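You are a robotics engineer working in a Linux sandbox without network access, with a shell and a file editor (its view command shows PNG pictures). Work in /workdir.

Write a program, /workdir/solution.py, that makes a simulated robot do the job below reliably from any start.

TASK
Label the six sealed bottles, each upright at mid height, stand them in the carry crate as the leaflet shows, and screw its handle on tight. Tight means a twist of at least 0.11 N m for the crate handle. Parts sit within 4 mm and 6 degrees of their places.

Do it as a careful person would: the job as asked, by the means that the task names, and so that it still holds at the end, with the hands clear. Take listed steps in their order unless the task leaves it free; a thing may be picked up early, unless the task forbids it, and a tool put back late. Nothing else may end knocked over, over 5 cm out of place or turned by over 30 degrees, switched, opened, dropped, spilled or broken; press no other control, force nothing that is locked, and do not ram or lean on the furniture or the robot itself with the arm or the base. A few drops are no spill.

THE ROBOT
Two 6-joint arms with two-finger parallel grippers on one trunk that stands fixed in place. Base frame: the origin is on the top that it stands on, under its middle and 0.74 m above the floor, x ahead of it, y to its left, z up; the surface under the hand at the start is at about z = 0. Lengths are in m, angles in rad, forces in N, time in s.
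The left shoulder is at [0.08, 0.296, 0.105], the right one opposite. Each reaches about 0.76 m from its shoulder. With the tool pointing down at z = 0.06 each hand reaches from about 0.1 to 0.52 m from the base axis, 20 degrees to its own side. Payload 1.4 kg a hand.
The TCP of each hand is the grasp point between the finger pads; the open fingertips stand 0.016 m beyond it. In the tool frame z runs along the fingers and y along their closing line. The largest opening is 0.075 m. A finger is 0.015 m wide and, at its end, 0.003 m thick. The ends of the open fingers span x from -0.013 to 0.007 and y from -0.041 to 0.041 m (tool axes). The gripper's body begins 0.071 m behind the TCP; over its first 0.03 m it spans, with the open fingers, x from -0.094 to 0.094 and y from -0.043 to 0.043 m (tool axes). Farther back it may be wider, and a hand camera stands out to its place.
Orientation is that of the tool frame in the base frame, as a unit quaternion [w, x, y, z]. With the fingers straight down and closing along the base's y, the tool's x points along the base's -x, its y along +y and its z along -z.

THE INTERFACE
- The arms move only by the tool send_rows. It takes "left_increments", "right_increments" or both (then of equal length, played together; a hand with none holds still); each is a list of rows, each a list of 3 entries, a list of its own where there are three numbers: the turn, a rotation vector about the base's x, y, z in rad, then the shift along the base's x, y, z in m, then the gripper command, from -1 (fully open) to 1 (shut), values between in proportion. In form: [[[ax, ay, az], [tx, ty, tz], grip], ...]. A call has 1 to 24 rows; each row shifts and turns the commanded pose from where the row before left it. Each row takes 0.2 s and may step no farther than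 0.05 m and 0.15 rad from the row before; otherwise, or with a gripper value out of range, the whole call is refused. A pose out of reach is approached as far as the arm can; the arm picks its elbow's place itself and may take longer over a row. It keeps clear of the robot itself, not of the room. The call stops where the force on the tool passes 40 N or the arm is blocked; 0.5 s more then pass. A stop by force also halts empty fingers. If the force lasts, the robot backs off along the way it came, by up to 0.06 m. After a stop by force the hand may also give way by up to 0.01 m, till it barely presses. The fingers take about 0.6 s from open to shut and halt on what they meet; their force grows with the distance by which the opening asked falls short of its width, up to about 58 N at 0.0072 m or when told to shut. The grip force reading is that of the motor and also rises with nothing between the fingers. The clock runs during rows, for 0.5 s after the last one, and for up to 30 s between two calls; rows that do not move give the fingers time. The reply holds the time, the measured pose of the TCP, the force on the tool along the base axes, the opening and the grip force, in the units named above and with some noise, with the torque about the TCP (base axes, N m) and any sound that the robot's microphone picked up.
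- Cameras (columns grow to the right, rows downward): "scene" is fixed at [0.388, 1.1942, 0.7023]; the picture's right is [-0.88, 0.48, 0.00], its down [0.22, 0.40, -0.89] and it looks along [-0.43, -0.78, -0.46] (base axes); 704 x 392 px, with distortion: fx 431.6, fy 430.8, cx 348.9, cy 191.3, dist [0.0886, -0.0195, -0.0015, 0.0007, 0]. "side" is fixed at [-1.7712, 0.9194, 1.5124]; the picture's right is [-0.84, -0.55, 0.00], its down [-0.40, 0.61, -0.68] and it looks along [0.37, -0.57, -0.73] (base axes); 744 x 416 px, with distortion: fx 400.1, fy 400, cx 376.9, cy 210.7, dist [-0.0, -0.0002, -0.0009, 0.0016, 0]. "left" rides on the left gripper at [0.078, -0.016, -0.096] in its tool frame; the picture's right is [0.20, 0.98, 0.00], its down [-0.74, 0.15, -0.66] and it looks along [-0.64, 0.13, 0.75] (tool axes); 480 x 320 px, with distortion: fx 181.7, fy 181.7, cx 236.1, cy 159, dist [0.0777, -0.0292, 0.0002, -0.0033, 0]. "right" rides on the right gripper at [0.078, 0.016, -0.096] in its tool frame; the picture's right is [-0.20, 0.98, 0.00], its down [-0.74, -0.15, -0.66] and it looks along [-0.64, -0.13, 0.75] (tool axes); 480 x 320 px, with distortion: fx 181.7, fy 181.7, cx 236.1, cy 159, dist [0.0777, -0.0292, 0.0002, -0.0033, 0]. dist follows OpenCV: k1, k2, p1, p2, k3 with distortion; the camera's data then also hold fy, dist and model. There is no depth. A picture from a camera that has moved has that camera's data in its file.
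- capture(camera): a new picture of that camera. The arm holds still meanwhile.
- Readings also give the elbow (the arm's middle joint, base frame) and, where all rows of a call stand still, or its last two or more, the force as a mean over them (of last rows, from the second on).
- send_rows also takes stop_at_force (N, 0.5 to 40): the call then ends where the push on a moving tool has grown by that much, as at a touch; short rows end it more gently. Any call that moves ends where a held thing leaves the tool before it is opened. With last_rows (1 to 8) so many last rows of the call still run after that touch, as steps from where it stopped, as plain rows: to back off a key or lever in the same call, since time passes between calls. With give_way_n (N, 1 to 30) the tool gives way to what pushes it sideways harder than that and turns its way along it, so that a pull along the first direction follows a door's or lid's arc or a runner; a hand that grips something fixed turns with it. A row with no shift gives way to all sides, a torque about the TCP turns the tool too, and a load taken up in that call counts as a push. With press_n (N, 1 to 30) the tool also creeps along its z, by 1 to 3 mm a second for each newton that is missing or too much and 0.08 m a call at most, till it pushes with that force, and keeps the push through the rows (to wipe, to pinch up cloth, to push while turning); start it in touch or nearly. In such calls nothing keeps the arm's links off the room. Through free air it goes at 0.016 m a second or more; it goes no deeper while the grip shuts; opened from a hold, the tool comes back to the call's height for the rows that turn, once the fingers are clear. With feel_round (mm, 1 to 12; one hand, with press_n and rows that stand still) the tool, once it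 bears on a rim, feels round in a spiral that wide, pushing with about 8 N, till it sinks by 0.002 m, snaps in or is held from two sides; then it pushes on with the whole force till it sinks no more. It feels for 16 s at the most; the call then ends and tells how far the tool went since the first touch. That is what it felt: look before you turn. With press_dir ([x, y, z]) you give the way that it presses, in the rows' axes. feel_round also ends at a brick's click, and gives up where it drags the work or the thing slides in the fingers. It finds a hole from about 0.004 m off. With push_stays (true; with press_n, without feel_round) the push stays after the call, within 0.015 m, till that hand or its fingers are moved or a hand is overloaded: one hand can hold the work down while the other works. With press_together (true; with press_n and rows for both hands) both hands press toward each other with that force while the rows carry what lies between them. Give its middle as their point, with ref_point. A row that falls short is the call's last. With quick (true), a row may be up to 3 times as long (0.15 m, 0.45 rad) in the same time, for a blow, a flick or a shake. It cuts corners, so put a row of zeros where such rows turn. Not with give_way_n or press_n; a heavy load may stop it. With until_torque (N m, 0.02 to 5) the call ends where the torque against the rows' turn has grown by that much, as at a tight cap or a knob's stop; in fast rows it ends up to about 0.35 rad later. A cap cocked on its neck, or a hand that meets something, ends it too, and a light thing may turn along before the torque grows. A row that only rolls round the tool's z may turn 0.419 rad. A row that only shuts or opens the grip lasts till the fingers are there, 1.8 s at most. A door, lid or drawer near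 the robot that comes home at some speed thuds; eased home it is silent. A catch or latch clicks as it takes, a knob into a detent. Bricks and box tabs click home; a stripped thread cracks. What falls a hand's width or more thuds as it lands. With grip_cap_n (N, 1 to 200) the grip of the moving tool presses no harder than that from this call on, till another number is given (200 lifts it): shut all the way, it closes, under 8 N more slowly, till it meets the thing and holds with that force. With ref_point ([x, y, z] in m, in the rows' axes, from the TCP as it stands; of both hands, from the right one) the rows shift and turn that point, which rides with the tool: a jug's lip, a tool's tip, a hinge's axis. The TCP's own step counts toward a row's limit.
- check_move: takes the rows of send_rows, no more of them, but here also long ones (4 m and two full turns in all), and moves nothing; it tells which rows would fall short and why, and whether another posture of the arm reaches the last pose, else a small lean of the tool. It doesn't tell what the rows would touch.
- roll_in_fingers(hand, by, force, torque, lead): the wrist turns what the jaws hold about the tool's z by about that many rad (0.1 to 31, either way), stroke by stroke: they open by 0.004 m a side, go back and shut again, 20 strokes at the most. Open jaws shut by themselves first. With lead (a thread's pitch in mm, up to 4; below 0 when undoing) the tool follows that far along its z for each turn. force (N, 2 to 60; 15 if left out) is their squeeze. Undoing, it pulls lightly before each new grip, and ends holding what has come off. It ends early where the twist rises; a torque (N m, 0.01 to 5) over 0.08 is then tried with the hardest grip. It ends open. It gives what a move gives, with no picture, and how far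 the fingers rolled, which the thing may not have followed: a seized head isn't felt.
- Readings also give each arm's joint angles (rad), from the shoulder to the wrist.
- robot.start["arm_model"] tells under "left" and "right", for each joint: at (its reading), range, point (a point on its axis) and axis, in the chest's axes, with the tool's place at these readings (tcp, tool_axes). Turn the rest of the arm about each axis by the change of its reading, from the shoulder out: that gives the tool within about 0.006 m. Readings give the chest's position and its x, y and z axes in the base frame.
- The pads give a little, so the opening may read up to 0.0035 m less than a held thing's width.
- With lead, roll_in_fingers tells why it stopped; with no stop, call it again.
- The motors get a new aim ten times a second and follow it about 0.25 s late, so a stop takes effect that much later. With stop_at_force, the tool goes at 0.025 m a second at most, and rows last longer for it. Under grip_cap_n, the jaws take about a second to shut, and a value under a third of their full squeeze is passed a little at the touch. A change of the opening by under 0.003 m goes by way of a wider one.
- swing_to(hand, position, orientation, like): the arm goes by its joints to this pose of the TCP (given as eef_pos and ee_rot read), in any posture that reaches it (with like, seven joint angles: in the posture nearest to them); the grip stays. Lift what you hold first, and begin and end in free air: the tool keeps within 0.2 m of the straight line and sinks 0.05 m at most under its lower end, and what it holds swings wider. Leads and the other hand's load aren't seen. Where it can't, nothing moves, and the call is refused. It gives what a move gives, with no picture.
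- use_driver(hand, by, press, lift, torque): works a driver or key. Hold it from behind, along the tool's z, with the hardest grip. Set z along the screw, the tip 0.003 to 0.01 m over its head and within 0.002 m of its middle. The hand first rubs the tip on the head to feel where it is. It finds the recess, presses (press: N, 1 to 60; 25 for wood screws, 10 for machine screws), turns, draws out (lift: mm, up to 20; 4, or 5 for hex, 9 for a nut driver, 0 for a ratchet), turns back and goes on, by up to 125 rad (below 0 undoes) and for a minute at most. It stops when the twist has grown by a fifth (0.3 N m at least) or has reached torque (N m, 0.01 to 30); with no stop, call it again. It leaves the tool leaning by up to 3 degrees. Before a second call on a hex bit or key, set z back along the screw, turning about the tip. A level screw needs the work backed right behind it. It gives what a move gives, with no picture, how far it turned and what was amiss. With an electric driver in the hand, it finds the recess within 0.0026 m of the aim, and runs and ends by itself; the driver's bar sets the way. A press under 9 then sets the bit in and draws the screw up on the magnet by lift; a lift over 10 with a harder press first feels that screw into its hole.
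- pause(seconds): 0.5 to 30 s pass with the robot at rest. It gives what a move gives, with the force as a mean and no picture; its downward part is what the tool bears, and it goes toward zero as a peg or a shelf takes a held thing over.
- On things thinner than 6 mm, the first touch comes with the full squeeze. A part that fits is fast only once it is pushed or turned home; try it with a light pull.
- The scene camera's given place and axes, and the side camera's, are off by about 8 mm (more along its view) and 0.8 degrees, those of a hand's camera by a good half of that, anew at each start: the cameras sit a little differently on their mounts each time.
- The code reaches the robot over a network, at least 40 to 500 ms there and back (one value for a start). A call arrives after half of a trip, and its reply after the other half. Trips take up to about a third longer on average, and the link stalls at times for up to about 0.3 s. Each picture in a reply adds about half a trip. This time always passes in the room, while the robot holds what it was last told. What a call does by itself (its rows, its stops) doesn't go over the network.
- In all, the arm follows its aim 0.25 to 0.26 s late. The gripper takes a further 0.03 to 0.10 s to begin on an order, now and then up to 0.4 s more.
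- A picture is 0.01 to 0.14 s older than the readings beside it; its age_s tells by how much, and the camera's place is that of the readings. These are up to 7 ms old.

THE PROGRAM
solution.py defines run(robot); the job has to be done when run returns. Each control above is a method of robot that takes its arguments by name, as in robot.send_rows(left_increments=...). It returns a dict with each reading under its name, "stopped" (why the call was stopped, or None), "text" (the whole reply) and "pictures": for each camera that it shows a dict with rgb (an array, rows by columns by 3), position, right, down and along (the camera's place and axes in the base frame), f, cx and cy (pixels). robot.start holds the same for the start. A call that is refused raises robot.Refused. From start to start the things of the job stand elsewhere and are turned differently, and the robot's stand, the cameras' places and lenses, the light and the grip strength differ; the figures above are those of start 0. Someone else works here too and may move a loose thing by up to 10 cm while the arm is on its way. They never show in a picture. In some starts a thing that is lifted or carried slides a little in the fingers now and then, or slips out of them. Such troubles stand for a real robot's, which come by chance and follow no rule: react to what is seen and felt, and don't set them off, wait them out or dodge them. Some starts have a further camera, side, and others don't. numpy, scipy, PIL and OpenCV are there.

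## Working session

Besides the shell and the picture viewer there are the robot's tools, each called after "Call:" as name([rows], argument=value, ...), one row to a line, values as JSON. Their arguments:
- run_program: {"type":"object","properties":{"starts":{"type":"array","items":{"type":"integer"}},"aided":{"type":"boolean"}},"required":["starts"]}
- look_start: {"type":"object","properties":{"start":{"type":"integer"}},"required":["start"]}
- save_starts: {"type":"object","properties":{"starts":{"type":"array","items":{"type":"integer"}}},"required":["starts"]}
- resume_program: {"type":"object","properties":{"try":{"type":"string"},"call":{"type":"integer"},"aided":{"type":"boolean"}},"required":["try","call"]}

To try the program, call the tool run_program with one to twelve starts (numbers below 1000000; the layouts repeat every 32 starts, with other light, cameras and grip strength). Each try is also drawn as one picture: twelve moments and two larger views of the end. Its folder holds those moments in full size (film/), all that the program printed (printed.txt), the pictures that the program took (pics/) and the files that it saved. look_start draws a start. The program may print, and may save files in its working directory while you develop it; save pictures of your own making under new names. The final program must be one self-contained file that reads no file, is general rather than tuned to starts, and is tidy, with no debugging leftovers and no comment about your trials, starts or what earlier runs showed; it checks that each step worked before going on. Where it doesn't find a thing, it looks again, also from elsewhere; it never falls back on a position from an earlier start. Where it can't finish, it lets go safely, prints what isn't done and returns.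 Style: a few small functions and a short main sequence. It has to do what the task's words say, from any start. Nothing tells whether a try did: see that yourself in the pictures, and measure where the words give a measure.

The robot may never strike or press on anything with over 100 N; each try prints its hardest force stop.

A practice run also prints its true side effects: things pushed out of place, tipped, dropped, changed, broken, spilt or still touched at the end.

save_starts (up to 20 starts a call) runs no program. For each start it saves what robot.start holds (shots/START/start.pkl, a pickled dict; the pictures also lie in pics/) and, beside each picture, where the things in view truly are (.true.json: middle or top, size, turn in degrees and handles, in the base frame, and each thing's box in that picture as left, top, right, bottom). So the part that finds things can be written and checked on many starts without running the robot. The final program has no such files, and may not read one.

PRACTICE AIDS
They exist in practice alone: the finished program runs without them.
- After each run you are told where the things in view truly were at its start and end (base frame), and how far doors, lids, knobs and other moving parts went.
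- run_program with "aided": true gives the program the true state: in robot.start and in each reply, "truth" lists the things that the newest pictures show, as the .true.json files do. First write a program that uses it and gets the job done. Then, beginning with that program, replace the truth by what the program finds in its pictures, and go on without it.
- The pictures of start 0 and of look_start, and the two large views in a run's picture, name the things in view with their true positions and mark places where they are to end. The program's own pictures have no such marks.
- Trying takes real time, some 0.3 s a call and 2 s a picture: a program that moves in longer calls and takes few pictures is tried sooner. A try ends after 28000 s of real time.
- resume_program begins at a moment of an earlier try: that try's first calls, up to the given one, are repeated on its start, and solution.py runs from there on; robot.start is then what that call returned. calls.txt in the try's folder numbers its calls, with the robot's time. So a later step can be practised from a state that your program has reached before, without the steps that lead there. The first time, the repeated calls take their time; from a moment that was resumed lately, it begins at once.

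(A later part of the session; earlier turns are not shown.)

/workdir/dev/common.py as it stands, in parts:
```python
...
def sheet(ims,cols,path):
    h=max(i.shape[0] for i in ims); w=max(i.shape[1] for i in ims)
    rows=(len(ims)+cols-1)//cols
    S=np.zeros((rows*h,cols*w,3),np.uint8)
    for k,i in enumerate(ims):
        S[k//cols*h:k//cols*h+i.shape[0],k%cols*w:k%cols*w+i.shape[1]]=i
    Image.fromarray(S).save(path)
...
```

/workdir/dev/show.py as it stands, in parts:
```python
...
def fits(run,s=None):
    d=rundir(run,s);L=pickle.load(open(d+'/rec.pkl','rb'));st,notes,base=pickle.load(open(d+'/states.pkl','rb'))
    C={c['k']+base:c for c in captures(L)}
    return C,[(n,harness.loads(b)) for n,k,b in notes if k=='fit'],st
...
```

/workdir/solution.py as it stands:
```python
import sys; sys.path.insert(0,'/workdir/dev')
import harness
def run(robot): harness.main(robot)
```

```bash
cd /workdir; for x in "034_start34 278" "038_start300008 128" "038_start400012 222" "038_start400023 596" "037_start200002 690"; do set -- $x; echo "== $x"; grep -B7 -A3 "^   $2 STOP" runs/$1/log.txt | cut -c1-150; done; sed -n 120,135p runs/038_start300008/calls.txt | cut -c1-200; grep -c . runs/038_start*/calls.txt; grep -h " load " runs/03[6-8]*/log.txt | awk '{gsub(/[\[\]]/," "); if (($3*$3+$5*$5)>60) print}' | cut -c1-120 | head -30
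```

```text
== 034_start34 278
[277 t550] take_label
   278 STOP stopped in row 8 (left hand): the held thing left the tool; the commanded pose is now the measured one clock: 553.7
left_eef_pos: [0.324, 0.319, 0.1513]
left_ee_rot: [0.198, 0.422, 0.875, -0.132]
left_ft_force: [-0.3, 0.5, 1.2]
== 038_start300008 128
      share table 0.18
   119 settle [ 0.1 -0.4  0.1] [-0.1  0.1 -0.2] pitch 5
   124 gap 36.7 > 36.7
[124 t258] stick_label r 0.21 az -21
   126 load [-0.7  0.  -0.4] [-0.  -0.3 -0. ] err [ 0.2 -2.1] z 116.0 tilt 1 yaw 178.7/180.0
   126 fit bottle views 1 move [ 0.2 -4.  -0.3] rot [-0.   0.   0.9] hits 0.67 err [-0.6 -3.1] z 43.0 tilt 90 yaw -90.8/0.0
      share table 0.00
   128 STOP stopped in row 8 (left hand): the held thing left the tool; the commanded pose is now the measured one 
   128 PRINT setback: stopped in row 8 (left hand): the held thing left the tool; the commanded pose is now the measured one
[128 t270] let_go
[130 t273] survey
== 038_start400012 222
   214 label 73.0 true height 74.5 spin err 2.3 radial 21.8
[214 t416] pick_up
   216 fit bottle views 1 move [ 2.3  1.9 -0.9] rot [ 0.1  0.2 -0. ] hits 0.49 err [3.4 0.9] z 79.0 tilt 0 yaw 0.0/141.0
      share table 0.00
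   218 settle [-0.1 -0.6  0.8] [ 0.2 -0.3  0. ] pitch 30
   221 gap 31.6 > 31.6
[221 t463] lay_in_cradle r 0.31 az 38
   222 STOP stopped in row 13 (left hand): the held thing left the tool; the commanded pose is now the measured one 
   222 PRINT setback: stopped in row 13 (left hand): the held thing left the tool; the commanded pose is now the measured one
[222 t466] let_go
[224 t469] survey
== 038_start400023 596
   584 lower_in True
[587 t1216] pick_up
   589 fit bottle views 1 move [-2.9  1.6 -0.4] rot [ 0.7  0.3 -0. ] hits 0.50 err [3.  2.7] z 79.0 tilt 0 yaw 163.4/115.0
      share table 0.00
   592 settle [-0.2  0.7  0.5] [ 0.1 -0.1  0.1] pitch 15
   595 gap 31.9 > 31.9
[595 t1234] put_in_crate
   596 STOP stopped in row 19 (left hand): the held thing left the tool; the commanded pose is now the measured one 
   596 PRINT setback: stopped in row 19 (left hand): the held thing left the tool; the commanded pose is now the measured one
[596 t1238] let_go
[598 t1241] survey
== 037_start200002 690
   683 fit label views 19 move [2.  1.7 0.8] rot [ 0.  -0.2 -1.9] hits 0.41 
   683 fit label views 19 move [1.3 3.3 0.6] rot [-0.1 -0.1 -2. ] hits 0.28 
   683 fit label views 19 move [ 2.3 -0.2  1.7] rot [ 0.1 -0.2 -1.1] hits 0.28 
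[683 t1594] tighten
   685 fit handle views 1 move [11.5 -3.  -0.1] rot [ 0.  -0.  -1.2] hits 0.40 err [12.6  0.2] z 126.0 tilt 0 yaw -70.2/-94.0
      share table 0.17
   688 settle [-2.8 -0.6 -3.8] [-0.7  1.  -0.2] pitch 18
   690 STOP stopped in row 4 (left hand): the held thing left the tool; the commanded pose is now the measured one clock: 1640.2
left_eef_pos: [0.4282, 0.4254, 0.1932]
left_ee_rot: [-0.11, 0.781, -0.609, 0.087]
left_ft_force: [1.6, 1.3, 2.6]
120 251.8 s send_rows
121 252.8 s send_rows
122 255.1 s send_rows
123 256.3 s send_rows
124 258.5 s send_rows
125 263.3 s send_rows
126 263.4 s capture
127 267.6 s send_rows
128 269.6 s send_rows
129 270.8 s send_rows
130 272.6 s send_rows
131 277.8 s send_rows
132 279.0 s send_rows
133 279.0 s capture
134 280.4 s send_rows
135 280.5 s capture
runs/038_start300000/calls.txt:363
runs/038_start300008/calls.txt:473
runs/038_start400003/calls.txt:903
runs/038_start400012/calls.txt:875
runs/038_start400023/calls.txt:1387
runs/038_start400031/calls.txt:689
   71 load   7.8  1.  -0.5   -0.4  2.2  0.   err  12.1  4.3  z 150.0 tilt 4 yaw 21.0/162.0
   51 load   8.4  0.5 -3.8   -0.1  3.1  0.   err   6.2 -1.5  z 149.0 tilt 10 yaw 4.0/-178.0
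   372 load   7.2 -0.5 -4.3    0.2  3.4 -0.   err   5.1 -0.9  z 149.0 tilt 10 yaw 0.5/-173.0
   118 load   7.8  0.6 -4.3   -0.2  3.3  0.   err  2.4 0.7  z 141.0 tilt 8 yaw -64.5/55.0
   798 load   7.5  0.3 -3.1   -0.   2.8  0.   err   6.2 -0.6  z 107.0 tilt 2 yaw 76.2/-156.0
   92 load  14.   1.9 -1.    -0.6  1.4  0.   err  6.5 0.9  z 96.0 tilt 4 yaw 143.4/-130.0
   90 load  -12.6  -0.4   1.9    0.2 -7.3 -0.   err   1.6 10.2  z 93.0 tilt 6 yaw -109.2/126.0
   150 load  -14.7   1.1   3.6   -0.4 -8.7  0.   err  4.8 7.8  z 97.0 tilt 8 yaw -131.7/-135.0
   206 load  -9.7 -0.3  3.1    0.3 -5.9 -0.   err  -2.   6.4  z 95.0 tilt 3 yaw -48.4/-33.0
   326 load  -11.9   1.1   2.6   -0.2 -7.9  0.   err  -8.3  0.3  z 97.0 tilt 6 yaw 59.2/73.0
   383 load  -6.4  0.4  5.2   -0.1 -5.9  0.   err  -5.1 -6.5  z 84.0 tilt 4 yaw -128.4/-143.0
   52 load   8.4 -0.1 -5.1   -0.1  1.8  0.   err   0.1 -2.8  z 125.0 tilt 29 yaw -113.4/10.0
   92 load  10.3  0.2  1.5   -0.   2.2  0.   err  -4.2 -0.4  z 93.0 tilt 5 yaw -106.6/174.0
   108 load  13.7 -0.7 13.5    0.3  0.5 -0.   err   0.6 -5.6  z 113.0 tilt 27 yaw -105.0/140.0
   127 load   9.1 -0.1 -0.7    0.   1.9 -0.   err  -0.1 -4.8  z 124.0 tilt 29 yaw -104.0/141.0
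   167 load  -23.5   0.7  18.4   -0.2 -8.9  0.   err  24.4 -9.5  z 92.0 tilt 7 yaw 175.5/-141.0
   313 load  -17.1  -0.5   4.9     0.3 -10.4  -0.   err   2.2 -2.9  z 97.0 tilt 9 yaw -154.2/136.0
   369 load  16.8 -0.5 -4.3    0.2  4.5 -0.   err  7.6 9.7  z 93.0 tilt 25 yaw -127.7/24.0
   427 load   8.5  1.  -1.2   -0.3  2.1  0.   err    4.1 -17.4  z 104.0 tilt 10 yaw 115.4/146.0
   484 load  17.2 -0.  -8.8    0.1  5.4 -0.   err   5.7 -7.3  z 102.0 tilt 8 yaw 130.5/74.0
   670 load  10.3 -0.4 -7.7    0.1  3.5 -0.   err  -0.6 -4.1  z 149.0 tilt 10 yaw -166.4/115.0
   94 load  13.   0.4 -8.2   -0.1  2.3  0.   err  0.3 1.5  z 104.0 tilt 2 yaw -116.4/139.0
   210 load  15.1 -0.5 -1.2    0.3  4.3 -0.   err  7.1 1.6  z 96.0 tilt 9 yaw 174.2/115.0
   266 load  20.1 -0.  -3.3   0.  6.5 0.   err   1.1 -1.1  z 96.0 tilt 9 yaw 128.6/-22.0
   465 load  13.4 -0.4 -7.5    0.2  2.5 -0.   err  -2.  -0.3  z 99.0 tilt 4 yaw 78.1/90.0
   649 load  -40.6   0.6   0.9    -0.1 -11.8   0.   err  1.7 4.8  z 106.0 tilt 10 yaw 16.5/-31.0
   774 load   5.8  0.2 -6.6   -0.2  0.2  0.   err  0.3 1.1  z 156.0 tilt 2 yaw 40.6/-129.0
   935 load   3.6  0.  -7.    -0.1  3.   0.   err  1.3 0.5  z 160.0 tilt 7 yaw 41.3/-131.0
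   1328 load  -15.9  -0.3  15.7    0.1 -9.2 -0.   err   19.3 -14.1  z 161.0 tilt 1 yaw 41.4/-133.0
   1334 load   11.6   0.3 -12.1   -0.1  3.4  0.   err  25.9 -6.5  z 153.0 tilt 12 yaw 66.6/-111.0
```

```bash
cd /workdir; export PYTHONPATH=$PYTHONPATH:dev; grep -h "DROP\|LABEL\|pinch\|lifted\|released\|no plan\|setback\|survey" runs/040_start600002/log.txt runs/040_start600021/log.txt | cut -c1-260; cat > /tmp/t1.py <<'E'
from show import *
ims=[]
for s in ('600002','600021'):
    C,F,st=fits(40,s)
    ks=[k for k in sorted(C) if k>140][:8]
    print(s,ks)
    for k in ks[:6]: ims.append(txt(C[k]['pic']['rgb'][::-1,::-1].copy(),f'{s}:{k}'))
sheet(ims,3,'/workdir/tmp/a.png')
E
python /tmp/t1.py
```

```text
[3 t6] survey
DROP 55 [172.8 111.1   0. ] 0.035 0 [([0.174, 0.111, 0.004], 0, -149.0)]
DROP 70 [186.1 550.    0. ] 0.15 15 [([0.185, 0.551, 0.004], 0, -27.0)]
DROP 84 [128.2  28.4   0. ] 0.1 62 [([0.151, -0.012, 0.004], 180, -76.0)]
DROP 98 [ 92.6 517.6   0. ] 0.16 75 [([0.103, 0.566, 0.004], 0, -95.0)]
[99 t183] survey
LABEL {'name': 'sticky label', 'centre': [0.174, 0.111, 0.004], 'size': [0.037, 0.04, 0.008], 'yaw': -149.0, 'tilt': 0, 'foot_top_z': [0.0, 0.008]}
  pinch -149.0 5 5 0.0398 6.1
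  lifted 153 0.0398 [([0.173, 0.114, 0.045], 0, -149.0)]
  released 159 [([0.173, 0.113, 0.004], 0, -149.0)]
LABEL {'name': 'sticky label', 'centre': [0.185, 0.551, 0.004], 'size': [0.037, 0.04, 0.008], 'yaw': -27.0, 'tilt': 0, 'foot_top_z': [0.0, 0.008]}
  pinch -27.0 25 25 0.0397 6.6
  lifted 173 0.0397 [([0.184, 0.55, 0.038], 0, -27.0)]
  released 179 [([0.188, 0.55, 0.004], 0, -27.0)]
LABEL {'name': 'sticky label', 'centre': [0.103, 0.566, 0.004], 'size': [0.037, 0.04, 0.008], 'yaw': -95.0, 'tilt': 0, 'foot_top_z': [0.0, 0.008]}
  pinch 85.0 5 5 0.0396 6.1
  lifted 192 0.0396 [([0.106, 0.568, 0.041], 1, -95.0)]
  released 198 [([0.106, 0.57, 0.004], 0, -95.0)]
LABEL {'name': 'sticky label', 'centre': [0.151, -0.012, 0.004], 'size': [0.037, 0.04, 0.008], 'yaw': -76.0, 'tilt': 180, 'foot_top_z': [0.0, 0.008]}
  no plan
[3 t6] survey
DROP 57 [130.  571.1   0. ] 0.035 0 [([0.127, 0.563, 0.004], 0, -14.0)]
DROP 73 [101.7  63.6   0. ] 0.15 15 [([0.1, 0.068, 0.004], 0, -170.0)]
DROP 87 [ 52.8 519.9   0. ] 0.1 62 [([0.047, 0.58, 0.004], 0, -73.0)]
DROP 101 [243.9 378.6   0. ] 0.16 75 [([0.26, 0.386, 0.004], 180, 2.0)]
[102 t237] survey
LABEL {'name': 'sticky label', 'centre': [0.127, 0.563, 0.004], 'size': [0.037, 0.04, 0.008], 'yaw': -14.0, 'tilt': 0, 'foot_top_z': [0.0, 0.008]}
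  pinch -14.0 25 25 0.04 5.5
  lifted 156 0.04 [([0.125, 0.56, 0.039], 0, -14.0)]
  released 162 [([0.129, 0.558, 0.004], 0, -13.0)]
LABEL {'name': 'sticky label', 'centre': [0.047, 0.58, 0.004], 'size': [0.037, 0.04, 0.008], 'yaw': -73.0, 'tilt': 0, 'foot_top_z': [0.0, 0.008]}
  pinch 107.0 5 5 0.0396 6.3
  lifted 174 0.0396 [([0.045, 0.579, 0.037], 1, -73.0)]
  released 180 [([0.045, 0.581, 0.004], 0, -73.0)]
LABEL {'name': 'sticky label', 'centre': [0.1, 0.068, 0.004], 'size': [0.037, 0.04, 0.008], 'yaw': -170.0, 'tilt': 0, 'foot_top_z': [0.0, 0.008]}
  pinch -170.0 25 25 0.0401 5.6
  lifted 194 0.0401 [([0.1, 0.068, 0.038], 1, -170.0)]
  released 200 [([0.095, 0.067, 0.004], 0, -170.0)]
LABEL {'name': 'sticky label', 'centre': [0.26, 0.386, 0.004], 'size': [0.037, 0.04, 0.008], 'yaw': 2.0, 'tilt': 180, 'foot_top_z': [0.0, 0.008]}
  no plan
600002 [142, 149, 153, 155, 159, 162, 169, 173]
600021 [141, 144, 152, 156, 158, 162, 164, 170]
```

View /workdir/tmp/a.png

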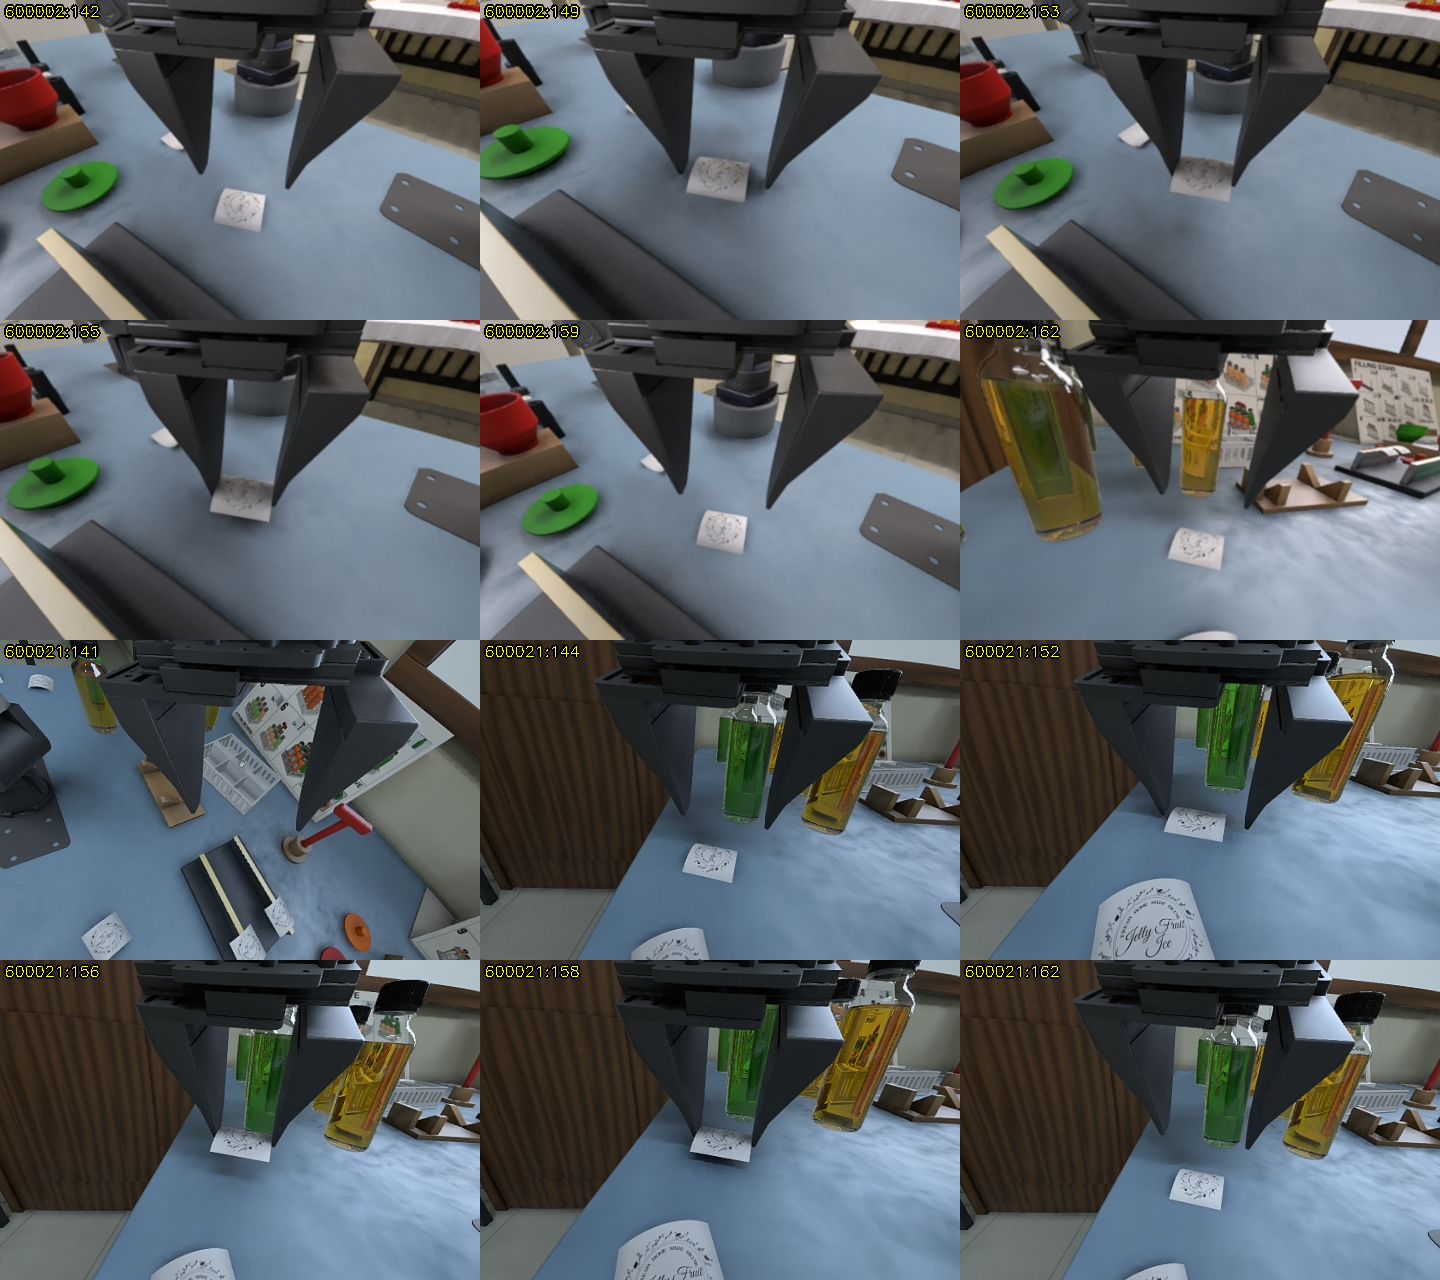

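```bash
cd /workdir; ls; wc -l src/*; cat dev/rs.sh; ls runs | tail -20
```

```text
dev
pics
runs
shots
solution.py
src
src_bak_038
start0
tmp
   161 src/a_base.py
   148 src/b_shapes.py
   256 src/c_vision.py
   185 src/d_search.py
   271 src/e_motion.py
   262 src/f_survey.py
   240 src/g_bottles.py
   156 src/h_labels.py
   131 src/i_crate.py
   218 src/j_handle.py
    74 src/k_main.py
  2102 total
#!/bin/bash
# rs.sh [try call [body]]
if [ -z "$1" ]; then A=""; else A=",harness.${3:-steps},('$1',$2)"; fi
printf "import sys; sys.path.insert(0,'/workdir/dev')\nimport harness\ndef run(robot): harness.main(robot$A)\n" > /workdir/solution.py
cd /workdir/dev; python -c "import harness"
038_start400012
038_start400023
038_start400031
039_start15
040_start500000
040_start500009
040_start500023
040_start600002
040_start600021
041_start500000
041_start500005
041_start500006
041_start500009
041_start500023
042_start500000
042_start500005
042_start500006
042_start500009
042_start500023
042_start500049
```

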